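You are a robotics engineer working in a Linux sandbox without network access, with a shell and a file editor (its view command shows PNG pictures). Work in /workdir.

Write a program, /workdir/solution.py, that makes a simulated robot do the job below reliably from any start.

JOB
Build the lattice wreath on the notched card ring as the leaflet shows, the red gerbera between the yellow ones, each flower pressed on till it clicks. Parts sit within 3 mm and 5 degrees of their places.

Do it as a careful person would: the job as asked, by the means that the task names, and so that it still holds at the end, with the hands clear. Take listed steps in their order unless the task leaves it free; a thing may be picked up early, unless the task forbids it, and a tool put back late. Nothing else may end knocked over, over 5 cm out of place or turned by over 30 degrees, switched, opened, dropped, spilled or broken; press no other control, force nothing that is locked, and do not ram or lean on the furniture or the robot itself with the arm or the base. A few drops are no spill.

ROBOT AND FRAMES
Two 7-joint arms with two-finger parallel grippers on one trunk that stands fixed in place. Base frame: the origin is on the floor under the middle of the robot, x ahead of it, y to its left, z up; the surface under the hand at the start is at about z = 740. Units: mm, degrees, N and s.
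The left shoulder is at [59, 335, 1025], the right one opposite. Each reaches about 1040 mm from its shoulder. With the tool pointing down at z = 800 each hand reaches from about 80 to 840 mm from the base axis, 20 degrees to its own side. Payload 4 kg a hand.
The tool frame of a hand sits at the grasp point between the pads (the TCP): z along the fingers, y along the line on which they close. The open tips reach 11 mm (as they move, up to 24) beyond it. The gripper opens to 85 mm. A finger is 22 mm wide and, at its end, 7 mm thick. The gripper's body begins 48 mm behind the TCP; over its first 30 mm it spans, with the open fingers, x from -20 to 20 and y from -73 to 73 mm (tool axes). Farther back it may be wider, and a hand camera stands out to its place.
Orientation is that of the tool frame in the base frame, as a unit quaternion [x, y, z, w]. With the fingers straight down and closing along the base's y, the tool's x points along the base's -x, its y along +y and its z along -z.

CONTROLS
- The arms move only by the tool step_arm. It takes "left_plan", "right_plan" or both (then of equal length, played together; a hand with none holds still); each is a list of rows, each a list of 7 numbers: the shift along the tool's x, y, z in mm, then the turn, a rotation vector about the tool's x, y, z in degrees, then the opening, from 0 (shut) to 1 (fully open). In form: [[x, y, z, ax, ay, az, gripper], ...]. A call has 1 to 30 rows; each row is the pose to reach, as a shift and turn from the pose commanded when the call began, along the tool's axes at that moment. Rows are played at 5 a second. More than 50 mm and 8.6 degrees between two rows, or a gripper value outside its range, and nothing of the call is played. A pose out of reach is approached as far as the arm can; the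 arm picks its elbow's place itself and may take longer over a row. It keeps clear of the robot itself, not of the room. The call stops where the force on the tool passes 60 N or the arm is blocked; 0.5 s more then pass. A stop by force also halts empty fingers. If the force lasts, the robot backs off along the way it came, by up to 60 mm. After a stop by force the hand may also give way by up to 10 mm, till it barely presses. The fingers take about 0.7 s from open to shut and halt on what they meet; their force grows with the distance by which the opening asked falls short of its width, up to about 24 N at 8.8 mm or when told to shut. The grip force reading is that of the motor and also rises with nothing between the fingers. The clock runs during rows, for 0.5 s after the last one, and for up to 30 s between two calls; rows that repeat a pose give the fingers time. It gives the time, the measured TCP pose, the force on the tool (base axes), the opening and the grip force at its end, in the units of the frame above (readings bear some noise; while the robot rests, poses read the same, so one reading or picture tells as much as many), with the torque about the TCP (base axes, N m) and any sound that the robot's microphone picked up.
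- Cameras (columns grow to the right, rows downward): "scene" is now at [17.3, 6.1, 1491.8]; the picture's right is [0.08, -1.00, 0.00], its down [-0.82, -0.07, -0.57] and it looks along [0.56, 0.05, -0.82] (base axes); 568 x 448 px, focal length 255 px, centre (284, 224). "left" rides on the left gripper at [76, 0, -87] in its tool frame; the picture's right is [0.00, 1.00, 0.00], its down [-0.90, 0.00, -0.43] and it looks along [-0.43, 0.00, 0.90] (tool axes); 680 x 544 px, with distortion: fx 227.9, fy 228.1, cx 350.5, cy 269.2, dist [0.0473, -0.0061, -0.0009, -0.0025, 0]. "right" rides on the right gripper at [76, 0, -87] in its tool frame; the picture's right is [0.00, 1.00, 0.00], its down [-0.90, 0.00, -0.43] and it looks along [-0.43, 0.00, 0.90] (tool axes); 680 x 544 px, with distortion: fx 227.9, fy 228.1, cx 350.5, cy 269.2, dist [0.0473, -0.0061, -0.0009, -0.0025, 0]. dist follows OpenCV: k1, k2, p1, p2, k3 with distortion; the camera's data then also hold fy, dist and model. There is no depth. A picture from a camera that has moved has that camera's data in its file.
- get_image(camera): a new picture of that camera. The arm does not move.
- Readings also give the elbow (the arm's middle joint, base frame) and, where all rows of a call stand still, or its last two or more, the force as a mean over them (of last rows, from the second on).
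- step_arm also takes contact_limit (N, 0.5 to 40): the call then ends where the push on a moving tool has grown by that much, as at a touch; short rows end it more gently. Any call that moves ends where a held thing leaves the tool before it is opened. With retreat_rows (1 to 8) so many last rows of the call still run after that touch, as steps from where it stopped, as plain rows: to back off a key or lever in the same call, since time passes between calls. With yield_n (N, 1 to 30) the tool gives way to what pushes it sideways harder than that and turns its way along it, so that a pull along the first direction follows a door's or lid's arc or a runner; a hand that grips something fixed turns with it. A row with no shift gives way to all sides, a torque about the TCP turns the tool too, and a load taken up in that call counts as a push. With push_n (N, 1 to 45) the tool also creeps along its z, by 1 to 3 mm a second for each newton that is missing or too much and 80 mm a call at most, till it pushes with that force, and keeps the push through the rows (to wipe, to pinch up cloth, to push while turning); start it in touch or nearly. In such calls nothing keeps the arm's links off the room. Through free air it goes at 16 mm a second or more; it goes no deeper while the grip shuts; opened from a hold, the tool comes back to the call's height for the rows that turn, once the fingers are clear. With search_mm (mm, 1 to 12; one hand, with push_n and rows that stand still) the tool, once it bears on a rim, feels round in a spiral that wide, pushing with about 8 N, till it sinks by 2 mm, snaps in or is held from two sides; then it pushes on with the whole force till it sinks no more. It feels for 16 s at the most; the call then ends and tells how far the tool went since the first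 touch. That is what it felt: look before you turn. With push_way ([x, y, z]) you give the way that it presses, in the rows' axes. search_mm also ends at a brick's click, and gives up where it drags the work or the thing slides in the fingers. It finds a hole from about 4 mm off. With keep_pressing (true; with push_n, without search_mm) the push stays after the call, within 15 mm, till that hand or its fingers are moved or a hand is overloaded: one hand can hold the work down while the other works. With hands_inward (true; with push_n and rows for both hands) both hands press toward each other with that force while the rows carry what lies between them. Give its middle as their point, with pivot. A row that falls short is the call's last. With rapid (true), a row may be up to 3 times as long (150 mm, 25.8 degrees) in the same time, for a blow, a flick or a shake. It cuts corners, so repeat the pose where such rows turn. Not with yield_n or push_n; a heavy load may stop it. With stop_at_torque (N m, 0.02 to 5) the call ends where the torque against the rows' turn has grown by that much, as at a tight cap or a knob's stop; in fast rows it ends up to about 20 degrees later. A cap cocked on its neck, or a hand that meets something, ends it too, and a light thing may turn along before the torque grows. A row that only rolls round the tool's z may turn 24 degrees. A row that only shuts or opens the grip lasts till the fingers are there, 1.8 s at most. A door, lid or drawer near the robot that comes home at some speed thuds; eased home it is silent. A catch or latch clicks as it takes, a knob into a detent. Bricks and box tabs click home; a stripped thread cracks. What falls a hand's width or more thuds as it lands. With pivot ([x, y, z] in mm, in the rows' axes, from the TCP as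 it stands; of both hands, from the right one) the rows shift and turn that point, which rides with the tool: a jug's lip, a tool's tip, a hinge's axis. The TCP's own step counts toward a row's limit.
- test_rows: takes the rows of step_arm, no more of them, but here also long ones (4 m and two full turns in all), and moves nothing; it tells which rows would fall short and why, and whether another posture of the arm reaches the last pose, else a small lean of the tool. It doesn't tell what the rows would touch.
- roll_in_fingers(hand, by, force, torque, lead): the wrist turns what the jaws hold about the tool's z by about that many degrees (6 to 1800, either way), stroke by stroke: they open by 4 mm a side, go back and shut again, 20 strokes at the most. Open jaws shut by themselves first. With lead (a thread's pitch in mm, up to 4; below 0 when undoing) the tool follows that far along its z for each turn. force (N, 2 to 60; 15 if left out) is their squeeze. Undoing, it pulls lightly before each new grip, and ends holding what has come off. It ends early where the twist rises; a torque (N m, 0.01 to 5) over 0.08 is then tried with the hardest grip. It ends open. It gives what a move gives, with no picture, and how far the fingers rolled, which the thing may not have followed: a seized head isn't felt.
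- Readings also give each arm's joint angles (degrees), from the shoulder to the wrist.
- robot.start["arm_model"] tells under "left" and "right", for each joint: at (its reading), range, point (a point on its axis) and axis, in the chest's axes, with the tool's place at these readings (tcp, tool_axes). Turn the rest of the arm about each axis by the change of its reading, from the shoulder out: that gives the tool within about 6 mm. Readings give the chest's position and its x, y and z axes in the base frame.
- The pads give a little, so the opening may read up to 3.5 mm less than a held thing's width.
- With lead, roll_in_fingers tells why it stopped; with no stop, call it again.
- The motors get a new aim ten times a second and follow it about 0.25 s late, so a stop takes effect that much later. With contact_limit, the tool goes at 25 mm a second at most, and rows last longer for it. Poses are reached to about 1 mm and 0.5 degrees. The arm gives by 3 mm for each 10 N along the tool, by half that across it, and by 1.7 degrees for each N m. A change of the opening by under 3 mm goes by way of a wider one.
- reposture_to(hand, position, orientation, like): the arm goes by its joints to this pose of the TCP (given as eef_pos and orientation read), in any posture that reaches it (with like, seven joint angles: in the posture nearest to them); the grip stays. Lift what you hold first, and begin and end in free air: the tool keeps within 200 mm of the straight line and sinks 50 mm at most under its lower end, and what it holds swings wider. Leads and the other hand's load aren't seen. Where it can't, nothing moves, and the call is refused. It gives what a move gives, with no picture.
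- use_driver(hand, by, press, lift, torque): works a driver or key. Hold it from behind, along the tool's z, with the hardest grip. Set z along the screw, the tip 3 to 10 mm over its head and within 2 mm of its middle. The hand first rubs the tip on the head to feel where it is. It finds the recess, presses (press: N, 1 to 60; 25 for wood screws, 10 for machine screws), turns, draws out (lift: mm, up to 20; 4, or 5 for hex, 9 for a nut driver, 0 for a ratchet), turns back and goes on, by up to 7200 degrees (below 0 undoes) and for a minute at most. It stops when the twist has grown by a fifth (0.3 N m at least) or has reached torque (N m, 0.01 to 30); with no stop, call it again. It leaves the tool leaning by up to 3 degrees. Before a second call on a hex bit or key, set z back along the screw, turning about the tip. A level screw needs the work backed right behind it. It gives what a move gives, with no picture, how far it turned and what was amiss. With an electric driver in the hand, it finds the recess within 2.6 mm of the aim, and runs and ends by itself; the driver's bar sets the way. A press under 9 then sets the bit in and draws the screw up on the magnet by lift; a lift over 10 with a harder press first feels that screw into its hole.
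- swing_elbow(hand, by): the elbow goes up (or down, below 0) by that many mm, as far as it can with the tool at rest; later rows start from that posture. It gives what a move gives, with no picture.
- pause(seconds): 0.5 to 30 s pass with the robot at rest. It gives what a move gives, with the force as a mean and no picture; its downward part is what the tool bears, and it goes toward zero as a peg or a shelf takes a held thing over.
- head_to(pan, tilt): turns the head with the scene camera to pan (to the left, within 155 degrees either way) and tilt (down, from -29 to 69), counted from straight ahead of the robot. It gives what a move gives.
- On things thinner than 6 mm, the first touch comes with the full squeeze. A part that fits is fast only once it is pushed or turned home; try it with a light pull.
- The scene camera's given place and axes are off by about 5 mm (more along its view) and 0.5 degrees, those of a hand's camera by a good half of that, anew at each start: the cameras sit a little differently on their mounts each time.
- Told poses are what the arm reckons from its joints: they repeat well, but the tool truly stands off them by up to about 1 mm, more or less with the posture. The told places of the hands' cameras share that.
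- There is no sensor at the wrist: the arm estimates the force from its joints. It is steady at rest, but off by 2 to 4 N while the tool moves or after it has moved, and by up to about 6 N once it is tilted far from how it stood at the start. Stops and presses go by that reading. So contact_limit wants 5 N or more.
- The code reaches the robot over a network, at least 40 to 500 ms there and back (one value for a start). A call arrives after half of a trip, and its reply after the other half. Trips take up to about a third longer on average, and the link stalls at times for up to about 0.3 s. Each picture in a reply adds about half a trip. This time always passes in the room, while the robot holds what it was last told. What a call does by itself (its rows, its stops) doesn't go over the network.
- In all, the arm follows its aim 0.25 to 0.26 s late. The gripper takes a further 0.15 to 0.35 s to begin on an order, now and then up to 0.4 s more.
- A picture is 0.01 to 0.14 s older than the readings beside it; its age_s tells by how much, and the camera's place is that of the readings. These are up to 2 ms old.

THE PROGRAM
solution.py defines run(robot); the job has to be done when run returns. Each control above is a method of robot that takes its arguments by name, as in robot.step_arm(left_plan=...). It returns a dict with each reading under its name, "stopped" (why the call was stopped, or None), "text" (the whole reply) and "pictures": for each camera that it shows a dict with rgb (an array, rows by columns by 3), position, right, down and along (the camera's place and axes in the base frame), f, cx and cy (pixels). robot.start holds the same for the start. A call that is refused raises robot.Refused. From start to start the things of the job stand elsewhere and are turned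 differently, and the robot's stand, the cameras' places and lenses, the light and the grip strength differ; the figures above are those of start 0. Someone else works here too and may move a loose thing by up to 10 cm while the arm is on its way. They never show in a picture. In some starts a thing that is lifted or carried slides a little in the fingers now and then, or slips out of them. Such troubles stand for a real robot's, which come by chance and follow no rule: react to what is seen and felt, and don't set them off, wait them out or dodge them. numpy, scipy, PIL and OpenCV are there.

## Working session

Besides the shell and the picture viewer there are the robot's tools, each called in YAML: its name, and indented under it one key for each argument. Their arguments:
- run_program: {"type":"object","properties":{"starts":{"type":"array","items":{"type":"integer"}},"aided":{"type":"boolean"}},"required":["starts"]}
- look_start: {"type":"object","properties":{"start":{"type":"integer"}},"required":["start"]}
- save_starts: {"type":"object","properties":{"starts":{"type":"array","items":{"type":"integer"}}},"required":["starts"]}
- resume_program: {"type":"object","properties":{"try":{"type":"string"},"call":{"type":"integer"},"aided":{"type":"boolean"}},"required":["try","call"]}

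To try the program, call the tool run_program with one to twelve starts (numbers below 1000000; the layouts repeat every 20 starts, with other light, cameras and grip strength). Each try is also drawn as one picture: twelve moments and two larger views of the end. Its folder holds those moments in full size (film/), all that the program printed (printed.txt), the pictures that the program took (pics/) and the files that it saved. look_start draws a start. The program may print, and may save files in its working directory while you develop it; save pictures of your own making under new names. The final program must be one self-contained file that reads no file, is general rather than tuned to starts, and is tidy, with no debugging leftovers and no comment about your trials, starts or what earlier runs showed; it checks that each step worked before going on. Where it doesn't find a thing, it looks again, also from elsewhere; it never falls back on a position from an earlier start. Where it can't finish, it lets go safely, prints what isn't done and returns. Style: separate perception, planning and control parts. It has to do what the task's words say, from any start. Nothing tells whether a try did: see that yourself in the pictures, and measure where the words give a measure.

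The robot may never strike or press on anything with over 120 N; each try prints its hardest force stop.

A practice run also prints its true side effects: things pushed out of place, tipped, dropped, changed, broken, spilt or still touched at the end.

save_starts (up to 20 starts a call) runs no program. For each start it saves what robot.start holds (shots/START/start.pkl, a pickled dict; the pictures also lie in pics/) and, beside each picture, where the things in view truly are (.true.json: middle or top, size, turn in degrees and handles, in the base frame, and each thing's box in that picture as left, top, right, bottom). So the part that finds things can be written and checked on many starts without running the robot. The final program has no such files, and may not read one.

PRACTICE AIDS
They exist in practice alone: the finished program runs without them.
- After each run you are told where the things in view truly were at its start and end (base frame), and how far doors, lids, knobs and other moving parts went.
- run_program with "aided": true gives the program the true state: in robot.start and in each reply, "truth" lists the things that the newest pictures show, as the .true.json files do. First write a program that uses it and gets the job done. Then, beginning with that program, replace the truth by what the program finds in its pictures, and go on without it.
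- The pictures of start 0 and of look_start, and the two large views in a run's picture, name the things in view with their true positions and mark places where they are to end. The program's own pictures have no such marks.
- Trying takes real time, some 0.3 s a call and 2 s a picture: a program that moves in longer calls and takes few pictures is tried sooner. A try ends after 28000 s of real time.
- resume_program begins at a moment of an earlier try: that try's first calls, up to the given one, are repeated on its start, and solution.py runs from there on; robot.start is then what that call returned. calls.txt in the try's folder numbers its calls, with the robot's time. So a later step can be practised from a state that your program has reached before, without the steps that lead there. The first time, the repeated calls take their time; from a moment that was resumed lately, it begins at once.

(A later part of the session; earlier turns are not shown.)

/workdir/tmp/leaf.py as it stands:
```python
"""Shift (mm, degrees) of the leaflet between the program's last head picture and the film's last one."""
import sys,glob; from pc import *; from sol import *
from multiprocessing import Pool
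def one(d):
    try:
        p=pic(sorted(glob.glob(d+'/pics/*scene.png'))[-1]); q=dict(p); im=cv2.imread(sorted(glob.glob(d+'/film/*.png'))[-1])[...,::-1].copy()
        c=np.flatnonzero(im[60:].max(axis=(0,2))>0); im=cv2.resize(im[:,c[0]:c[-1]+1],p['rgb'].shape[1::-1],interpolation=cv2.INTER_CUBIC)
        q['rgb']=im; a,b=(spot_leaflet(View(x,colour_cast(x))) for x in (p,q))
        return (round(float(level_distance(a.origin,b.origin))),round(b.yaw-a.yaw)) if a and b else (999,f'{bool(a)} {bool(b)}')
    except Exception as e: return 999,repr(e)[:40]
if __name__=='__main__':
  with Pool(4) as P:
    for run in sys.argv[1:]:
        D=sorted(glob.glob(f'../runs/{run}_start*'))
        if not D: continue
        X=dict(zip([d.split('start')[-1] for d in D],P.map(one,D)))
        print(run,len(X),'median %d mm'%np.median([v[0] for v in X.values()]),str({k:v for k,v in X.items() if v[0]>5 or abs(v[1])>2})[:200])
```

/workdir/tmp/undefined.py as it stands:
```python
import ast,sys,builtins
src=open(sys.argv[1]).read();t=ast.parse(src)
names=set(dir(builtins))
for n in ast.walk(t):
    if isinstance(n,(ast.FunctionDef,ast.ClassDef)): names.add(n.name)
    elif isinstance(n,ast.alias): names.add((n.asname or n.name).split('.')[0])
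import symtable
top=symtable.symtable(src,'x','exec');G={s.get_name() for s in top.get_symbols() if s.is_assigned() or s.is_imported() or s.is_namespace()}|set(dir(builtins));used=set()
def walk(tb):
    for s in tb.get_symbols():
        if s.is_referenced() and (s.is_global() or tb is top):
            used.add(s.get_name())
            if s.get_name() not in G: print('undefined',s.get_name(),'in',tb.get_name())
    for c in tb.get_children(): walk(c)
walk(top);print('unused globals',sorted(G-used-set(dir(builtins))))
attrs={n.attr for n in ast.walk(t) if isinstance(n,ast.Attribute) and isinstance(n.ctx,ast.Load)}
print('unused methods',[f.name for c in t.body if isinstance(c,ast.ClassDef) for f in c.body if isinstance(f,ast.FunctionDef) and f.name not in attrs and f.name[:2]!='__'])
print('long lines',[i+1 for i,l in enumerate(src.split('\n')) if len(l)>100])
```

run_program:
  starts: [119,112,136,86,2035,122]
  aided: true

```text
start 119: the program ran to its end; ended at 676 s after 424 calls; force stops 0; side effects: none; picture: runs/045_start119/film.png
truly, at the start (base frame, mm): notched card ring middle [447.0, -50.0, 766.0], turned -90.0 degrees; long lattice stick middle [424.0, -233.0, 757.0], turned -4.0 degrees; long lattice stick middle [422.0, -260.0, 757.0], turned -4.0 degrees; long lattice stick middle [420.0, -287.0, 757.0], turned -4.0 degrees; short lattice stick middle [393.0, -598.0, 743.0], turned 11.0 degrees; short lattice stick middle [708.0, -404.0, 747.0], turned -49.0 degrees; long lattice stick middle [418.0, -314.0, 757.0], turned -4.0 degrees; long lattice stick middle [417.0, -341.0, 757.0], turned -4.0 degrees; long lattice stick middle [415.0, -368.0, 757.0], turned -4.0 degrees; short lattice stick middle [409.0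, -449.0, 757.0], turned -4.0 degrees; short lattice stick middle [407.0, -476.0, 757.0], turned -4.0 degrees; bronze plait middle [434.0, 281.0, 747.0], turned -88.0 degrees; fern sprig middle [649.0, 283.0, 744.0], turned 57.0 degrees; fern sprig middle [674.0, -127.0, 744.0], turned -128.0 degrees; fern sprig middle [589.0, -268.0, 744.0], turned -69.0 degrees; fern sprig middle [727.0, -373.0, 744.0], turned 33.0 degrees
truly, at the end (base frame, mm): notched card ring middle [438.0, -47.0, 766.0], turned -89.0 degrees; long lattice stick middle [438.0, -47.0, 748.0], turned 91.0 degrees; long lattice stick middle [476.0, -46.0, 748.0], turned 91.0 degrees; long lattice stick middle [400.0, -48.0, 748.0], turned 91.0 degrees; short lattice stick middle [440.0, -123.0, 755.0], turned 1.0 degrees; short lattice stick middle [514.0, -46.0, 748.0], turned -89.0 degrees; long lattice stick middle [437.0, -47.0, 755.0], turned 1.0 degrees; long lattice stick middle [438.0, -86.0, 755.0], turned 1.0 degrees; long lattice stick middle [437.0, -9.0, 755.0], turned 1.0 degrees; short lattice stick middle [435.0, 29.0, 755.0], turned 1.0 degrees; short lattice stick middle [362.0, -48.0, 748.0], turned 91.0 degrees; bronze plait middle [438.0, -48.0, 767.0], turned -89.0 degrees; fern sprig middle [564.0, -17.0, 778.0], turned 93.0 degrees; fern sprig middle [308.0, -36.0, 778.0], turned -105.0 degrees; fern sprig middle [422.0, 82.0, 778.0], turned 17.0 degrees; fern sprig middle [413.0, -175.0, 778.0], turned 180.0 degrees

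start 112: the program ran to its end; ended at 760 s after 403 calls; force stops 0; side effects: none; picture: runs/045_start112/film.png
truly, at the start (base frame, mm): notched card ring middle [537.0, 44.0, 766.0], turned -89.0 degrees; long lattice stick middle [517.0, -143.0, 757.0], turned -1.0 degrees; long lattice stick middle [516.0, -170.0, 757.0], turned -1.0 degrees; long lattice stick middle [516.0, -197.0, 757.0], turned -1.0 degrees; short lattice stick middle [513.0, -305.0, 757.0], turned -1.0 degrees; short lattice stick middle [513.0, -332.0, 757.0], turned -1.0 degrees; long lattice stick middle [515.0, -224.0, 757.0], turned -1.0 degrees; long lattice stick middle [514.0, -251.0, 757.0], turned -1.0 degrees; long lattice stick middle [514.0, -278.0, 757.0], turned -1.0 degrees; short lattice stick middle [777.0, -225.0, 743.0], turned 49.0 degrees; short lattice stick middle [536.0, -471.0, 746.0], turned -77.0 degrees; bronze plait middle [553.0, 389.0, 747.0], turned -94.0 degrees; fern sprig middle [745.0, 171.0, 744.0], turned 91.0 degrees; fern sprig middle [728.0, 21.0, 744.0], turned -82.0 degrees; fern sprig middle [769.0, -195.0, 744.0], turned 32.0 degrees; fern sprig middle [717.0, -366.0, 744.0], turned 163.0 degrees
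truly, at the end (base frame, mm): notched card ring middle [541.0, 42.0, 766.0], turned -87.0 degrees; long lattice stick middle [541.0, 43.0, 748.0], turned -87.0 degrees; long lattice stick middle [579.0, 44.0, 748.0], turned -87.0 degrees; long lattice stick middle [503.0, 41.0, 748.0], turned 93.0 degrees; short lattice stick middle [617.0, 46.0, 748.0], turned -87.0 degrees; short lattice stick middle [465.0, 39.0, 748.0], turned 93.0 degrees; long lattice stick middle [541.0, 42.0, 755.0], turned 3.0 degrees; long lattice stick middle [543.0, 4.0, 755.0], turned 3.0 degrees; long lattice stick middle [539.0, 80.0, 755.0], turned 3.0 degrees; short lattice stick middle [538.0, 118.0, 755.0], turned 3.0 degrees; short lattice stick middle [545.0, -34.0, 755.0], turned -177.0 degrees; bronze plait middle [542.0, 43.0, 767.0], turned -87.0 degrees; fern sprig middle [412.0, 50.0, 778.0], turned -104.0 degrees; fern sprig middle [667.0, 76.0, 778.0], turned 95.0 degrees; fern sprig middle [522.0, 171.0, 778.0], turned 19.0 degrees; fern sprig middle [521.0, -86.0, 778.0], turned -179.0 degrees

start 136: the program ran to its end; ended at 780 s after 462 calls; force stops 0; side effects: none; picture: runs/045_start136/film.png
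truly, at the start (base frame, mm): notched card ring middle [447.0, 50.0, 766.0], turned -90.0 degrees; long lattice stick middle [421.0, -134.0, 757.0], turned -2.0 degrees; long lattice stick middle [420.0, -161.0, 757.0], turned -2.0 degrees; long lattice stick middle [419.0, -188.0, 757.0], turned -2.0 degrees; short lattice stick middle [416.0, -296.0, 757.0], turned -2.0 degrees; short lattice stick middle [657.0, -299.0, 743.0], turned 90.0 degrees; long lattice stick middle [419.0, -215.0, 757.0], turned -2.0 degrees; long lattice stick middle [418.0, -242.0, 757.0], turned -2.0 degrees; long lattice stick middle [417.0, -269.0, 757.0], turned -2.0 degrees; short lattice stick middle [487.0, -485.0, 743.0], turned 8.0 degrees; short lattice stick middle [414.0, -377.0, 757.0], turned -2.0 degrees; bronze plait middle [447.0, 375.0, 747.0], turned -90.0 degrees; fern sprig middle [658.0, 173.0, 744.0], turned -118.0 degrees; fern sprig middle [666.0, 6.0, 744.0], turned -49.0 degrees; fern sprig middle [596.0, -187.0, 744.0], turned -83.0 degrees; fern sprig middle [728.0, -228.0, 744.0], turned -166.0 degrees
truly, at the end (base frame, mm): notched card ring middle [451.0, 48.0, 766.0], turned -89.0 degrees; long lattice stick middle [451.0, 48.0, 748.0], turned 91.0 degrees; long lattice stick middle [489.0, 49.0, 748.0], turned 91.0 degrees; long lattice stick middle [413.0, 48.0, 748.0], turned 91.0 degrees; short lattice stick middle [375.0, 48.0, 748.0], turned 91.0 degrees; short lattice stick middle [527.0, 49.0, 748.0], turned 91.0 degrees; long lattice stick middle [452.0, 48.0, 755.0], turned 1.0 degrees; long lattice stick middle [452.0, 10.0, 755.0], turned 1.0 degrees; long lattice stick middle [450.0, 86.0, 755.0], turned 1.0 degrees; short lattice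 stick middle [453.0, -28.0, 755.0], turned 1.0 degrees; short lattice stick middle [451.0, 124.0, 755.0], turned 1.0 degrees; bronze plait middle [452.0, 49.0, 767.0], turned -89.0 degrees; fern sprig middle [426.0, -79.0, 778.0], turned 179.0 degrees; fern sprig middle [322.0, 59.0, 778.0], turned -105.0 degrees; fern sprig middle [436.0, 177.0, 778.0], turned 17.0 degrees; fern sprig middle [578.0, 78.0, 778.0], turned 93.0 degrees

start 86: the program ran to its end; ended at 702 s after 446 calls; force stops 0; side effects: none; picture: runs/045_start86/film.png
truly, at the start (base frame, mm): notched card ring middle [397.0, 0.0, 766.0], turned -90.0 degrees; long lattice stick middle [388.0, -193.0, 757.0], turned 0.0 degrees; long lattice stick middle [388.0, -220.0, 757.0], turned 0.0 degrees; long lattice stick middle [388.0, -247.0, 757.0], turned 0.0 degrees; short lattice stick middle [405.0, -538.0, 743.0], turned 11.0 degrees; short lattice stick middle [388.0, -382.0, 757.0], turned 0.0 degrees; long lattice stick middle [388.0, -274.0, 757.0], turned 0.0 degrees; long lattice stick middle [388.0, -301.0, 757.0], turned 0.0 degrees; long lattice stick middle [388.0, -328.0, 757.0], turned 0.0 degrees; short lattice stick middle [388.0, -409.0, 757.0], turned 0.0 degrees; short lattice stick middle [619.0, -387.0, 743.0], turned 83.0 degrees; bronze plait middle [401.0, 337.0, 747.0], turned -90.0 degrees; fern sprig middle [611.0, 197.0, 744.0], turned 98.0 degrees; fern sprig middle [697.0, -319.0, 744.0], turned 45.0 degrees; fern sprig middle [572.0, -209.0, 744.0], turned -40.0 degrees; fern sprig middle [599.0, -338.0, 744.0], turned -101.0 degrees
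truly, at the end (base frame, mm): notched card ring middle [391.0, 3.0, 766.0], turned -89.0 degrees; long lattice stick middle [391.0, 2.0, 748.0], turned 91.0 degrees; long lattice stick middle [428.0, 4.0, 748.0], turned 91.0 degrees; long lattice stick middle [353.0, 3.0, 748.0], turned 91.0 degrees; short lattice stick middle [390.0, 79.0, 755.0], turned -179.0 degrees; short lattice stick middle [315.0, 2.0, 748.0], turned 91.0 degrees; long lattice stick middle [390.0, 3.0, 755.0], turned -179.0 degrees; long lattice stick middle [391.0, -35.0, 755.0], turned 1.0 degrees; long lattice stick middle [390.0, 41.0, 755.0], turned 1.0 degrees; short lattice stick middle [391.0, -73.0, 755.0], turned 1.0 degrees; short lattice stick middle [467.0, 4.0, 748.0], turned 91.0 degrees; bronze plait middle [391.0, 3.0, 767.0], turned -89.0 degrees; fern sprig middle [516.0, 32.0, 778.0], turned 93.0 degrees; fern sprig middle [261.0, 14.0, 778.0], turned -106.0 degrees; fern sprig middle [375.0, 132.0, 778.0], turned 18.0 degrees; fern sprig middle [366.0, -124.0, 778.0], turned 179.0 degrees

start 2035: the program ran to its end; ended at 733 s after 435 calls; force stops 0; side effects: none; picture: runs/045_start2035/film.png
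truly, at the start (base frame, mm): notched card ring middle [497.0, 50.0, 766.0], turned -90.0 degrees; long lattice stick middle [464.0, -156.0, 757.0], turned 0.0 degrees; long lattice stick middle [464.0, -183.0, 757.0], turned 0.0 degrees; long lattice stick middle [464.0, -210.0, 757.0], turned 0.0 degrees; short lattice stick middle [680.0, -222.0, 743.0], turned -104.0 degrees; short lattice stick middle [463.0, -345.0, 757.0], turned 0.0 degrees; long lattice stick middle [464.0, -237.0, 757.0], turned 0.0 degrees; long lattice stick middle [464.0, -264.0, 757.0], turned 0.0 degrees; long lattice stick middle [464.0, -291.0, 757.0], turned 0.0 degrees; short lattice stick middle [463.0, -372.0, 757.0], turned 0.0 degrees; short lattice stick middle [618.0, -462.0, 743.0], turned 11.0 degrees; bronze plait middle [507.0, 393.0, 747.0], turned -97.0 degrees; fern sprig middle [711.0, 149.0, 744.0], turned -60.0 degrees; fern sprig middle [714.0, -94.0, 747.0], turned 118.0 degrees; fern sprig middle [734.0, -233.0, 744.0], turned 8.0 degrees; fern sprig middle [722.0, -364.0, 744.0], turned -94.0 degrees
truly, at the end (base frame, mm): notched card ring middle [501.0, 57.0, 766.0], turned -88.0 degrees; long lattice stick middle [501.0, 57.0, 755.0], turned 2.0 degrees; long lattice stick middle [502.0, 19.0, 755.0], turned 2.0 degrees; long lattice stick middle [500.0, 95.0, 755.0], turned 2.0 degrees; short lattice stick middle [577.0, 59.0, 748.0], turned -88.0 degrees; short lattice stick middle [503.0, -19.0, 755.0], turned 2.0 degrees; long lattice stick middle [539.0, 56.0, 748.0], turned -88.0 degrees; long lattice stick middle [463.0, 56.0, 748.0], turned 92.0 degrees; long lattice stick middle [501.0, 56.0, 748.0], turned 92.0 degrees; short lattice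 stick middle [425.0, 54.0, 748.0], turned 92.0 degrees; short lattice stick middle [499.0, 133.0, 755.0], turned 2.0 degrees; bronze plait middle [502.0, 57.0, 767.0], turned -88.0 degrees; fern sprig middle [372.0, 66.0, 778.0], turned -104.0 degrees; fern sprig middle [626.0, 88.0, 778.0], turned 94.0 degrees; fern sprig middle [484.0, 185.0, 778.0], turned 18.0 degrees; fern sprig middle [478.0, -71.0, 778.0], turned -180.0 degrees

start 122: the program ran to its end; ended at 673 s after 404 calls; force stops 0; side effects: none; picture: runs/045_start122/film.png
truly, at the start (base frame, mm): notched card ring middle [497.0, 100.0, 766.0], turned -90.0 degrees; long lattice stick middle [479.0, -86.0, 757.0], turned 0.0 degrees; long lattice stick middle [479.0, -113.0, 757.0], turned 0.0 degrees; long lattice stick middle [479.0, -140.0, 757.0], turned 0.0 degrees; short lattice stick middle [478.0, -248.0, 757.0], turned 0.0 degrees; short lattice stick middle [478.0, -275.0, 757.0], turned 0.0 degrees; long lattice stick middle [479.0, -167.0, 757.0], turned 0.0 degrees; long lattice stick middle [478.0, -194.0, 757.0], turned 0.0 degrees; long lattice stick middle [478.0, -221.0, 757.0], turned 0.0 degrees; short lattice stick middle [442.0, -412.0, 743.0], turned -7.0 degrees; short lattice stick middle [815.0, -236.0, 747.0], turned -163.0 degrees; bronze plait middle [483.0, 439.0, 747.0], turned -89.0 degrees; fern sprig middle [688.0, 219.0, 744.0], turned 100.0 degrees; fern sprig middle [718.0, 27.0, 744.0], turned 110.0 degrees; fern sprig middle [701.0, -113.0, 744.0], turned -160.0 degrees; fern sprig middle [753.0, -256.0, 744.0], turned 175.0 degrees
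truly, at the end (base frame, mm): notched card ring middle [498.0, 98.0, 766.0], turned -89.0 degrees; long lattice stick middle [498.0, 98.0, 748.0], turned -89.0 degrees; long lattice stick middle [536.0, 99.0, 748.0], turned -88.0 degrees; long lattice stick middle [460.0, 97.0, 748.0], turned 91.0 degrees; short lattice stick middle [574.0, 100.0, 748.0], turned -89.0 degrees; short lattice stick middle [422.0, 97.0, 748.0], turned 92.0 degrees; long lattice stick middle [497.0, 98.0, 755.0], turned 2.0 degrees; long lattice stick middle [498.0, 60.0, 755.0], turned 2.0 degrees; long lattice stick middle [496.0, 136.0, 755.0], turned -178.0 degrees; short lattice stick middle [500.0, 22.0, 755.0], turned 2.0 degrees; short lattice stick middle [496.0, 174.0, 755.0], turned -178.0 degrees; bronze plait middle [497.0, 99.0, 767.0], turned -89.0 degrees; fern sprig middle [624.0, 129.0, 778.0], turned 94.0 degrees; fern sprig middle [482.0, 227.0, 778.0], turned 18.0 degrees; fern sprig middle [368.0, 108.0, 778.0], turned -105.0 degrees; fern sprig middle [474.0, -29.0, 778.0], turned -180.0 degrees
```

```bash
cd /workdir/tmp; python3 chk.py 045; python3 leaf.py 045; grep -H "LEAFLET\|Trouble" ../runs/045_*/printed.txt
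```

```text
86 built stick 1.4/0 plait 0.0/0 fern 1.8/1 snaps 5 nudges 0 | a yellow flower: the fingers closed to 0 m
112 built stick 1.1/0 plait 1.4/0 fern 1.7/1 snaps 5 nudges 0 | 
119 built stick 1.7/0 plait 1.0/0 fern 1.0/1 snaps 5 nudges 0 | 
122 built stick 1.4/1 plait 1.4/0 fern 1.7/1 snaps 5 nudges 0 | 
136 built stick 1.4/0 plait 1.4/0 fern 0.8/0 snaps 5 nudges 0 | the plait: it slipped out of the fingers; a fern: something is in the way of the fin; a fern: it slipped out of the fingers
2035 built stick 2.4/0 plait 1.0/0 fern 1.4/0 snaps 5 nudges 0 | a white flower: it isn't where it was seen; a white flower: it isn't where it was seen
045 6 median 2 mm {}
../runs/045_start112/printed.txt:  LEAFLET [875. 345. 817. -71.]
../runs/045_start112/printed.txt:  LEAFLET [870. 351. 822. -66.]
../runs/045_start119/printed.txt:  LEAFLET [ 738.  177.  738. -243.]
../runs/045_start119/printed.txt:  LEAFLET [ 747.  168.  764. -252.]
../runs/045_start122/printed.txt:  LEAFLET [802. 354. 773. -65.]
../runs/045_start122/printed.txt:  LEAFLET [819. 348. 791. -71.]
../runs/045_start136/printed.txt:  LEAFLET [ 747.  261.  747. -159.]
../runs/045_start136/printed.txt:  LEAFLET [ 735.  256.  744. -164.]
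../runs/045_start136/printed.txt:Trouble with the plait: it slipped out of the fingers
../runs/045_start136/printed.txt:Trouble with a fern: something is in the way of the fingers
../runs/045_start136/printed.txt:Trouble with a fern: it slipped out of the fingers
../runs/045_start2035/printed.txt:  LEAFLET [ 796.  256.  796. -164.]
../runs/045_start2035/printed.txt:  LEAFLET [ 784.  260.  790. -160.]
../runs/045_start2035/printed.txt:Trouble with a white flower: it isn't where it was seen
../runs/045_start2035/printed.txt:Trouble with a white flower: it isn't where it was seen
../runs/045_start86/printed.txt:  LEAFLET [ 653.  203.  653. -217.]
../runs/045_start86/printed.txt:  LEAFLET [ 661.  210.  658. -210.]
../runs/045_start86/printed.txt:Trouble with a yellow flower: the fingers closed to 0 mm, not 55
```

```bash
cd /workdir; wc -l src/*.py; cat build.sh
```

```text
   253 src/a_model.py
   240 src/b_view.py
   352 src/c_ring.py
   599 src/d_parts.py
   143 src/dev.py
   522 src/e_plan.py
    34 src/explib.py
   261 src/f_control.py
   580 src/g_job.py
  2984 total
#!/bin/bash
cd /workdir; cat src/[a-z]_*.py > tmp/sol.py; cp tmp/sol.py solution.py
if [ "$1" = dev ]; then echo "$2" >> solution.py; cat src/dev.py >> solution.py; fi
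python3 -c "import solution"
```

```bash
cd /workdir; ./build.sh; python3 tmp/undefined.py tmp/sol.py; cp solution.py tmp/solution_046.py; cp -r src tmp/src_046; wc -l solution.py; awk 'length>100' solution.py | head; grep -n "truth\|open(\|pickle\|import " solution.py | head -20
```

```text
unused globals ['Slot', 'run']
unused methods []
long lines []
2807 solution.py
6:from dataclasses import dataclass, replace
7:from functools import cached_property
8:from itertools import chain, product
10:import cv2
11:import numpy as np
12:from scipy import ndimage
13:from scipy.optimize import least_squares, minimize
14:from scipy.spatial.transform import Rotation
```

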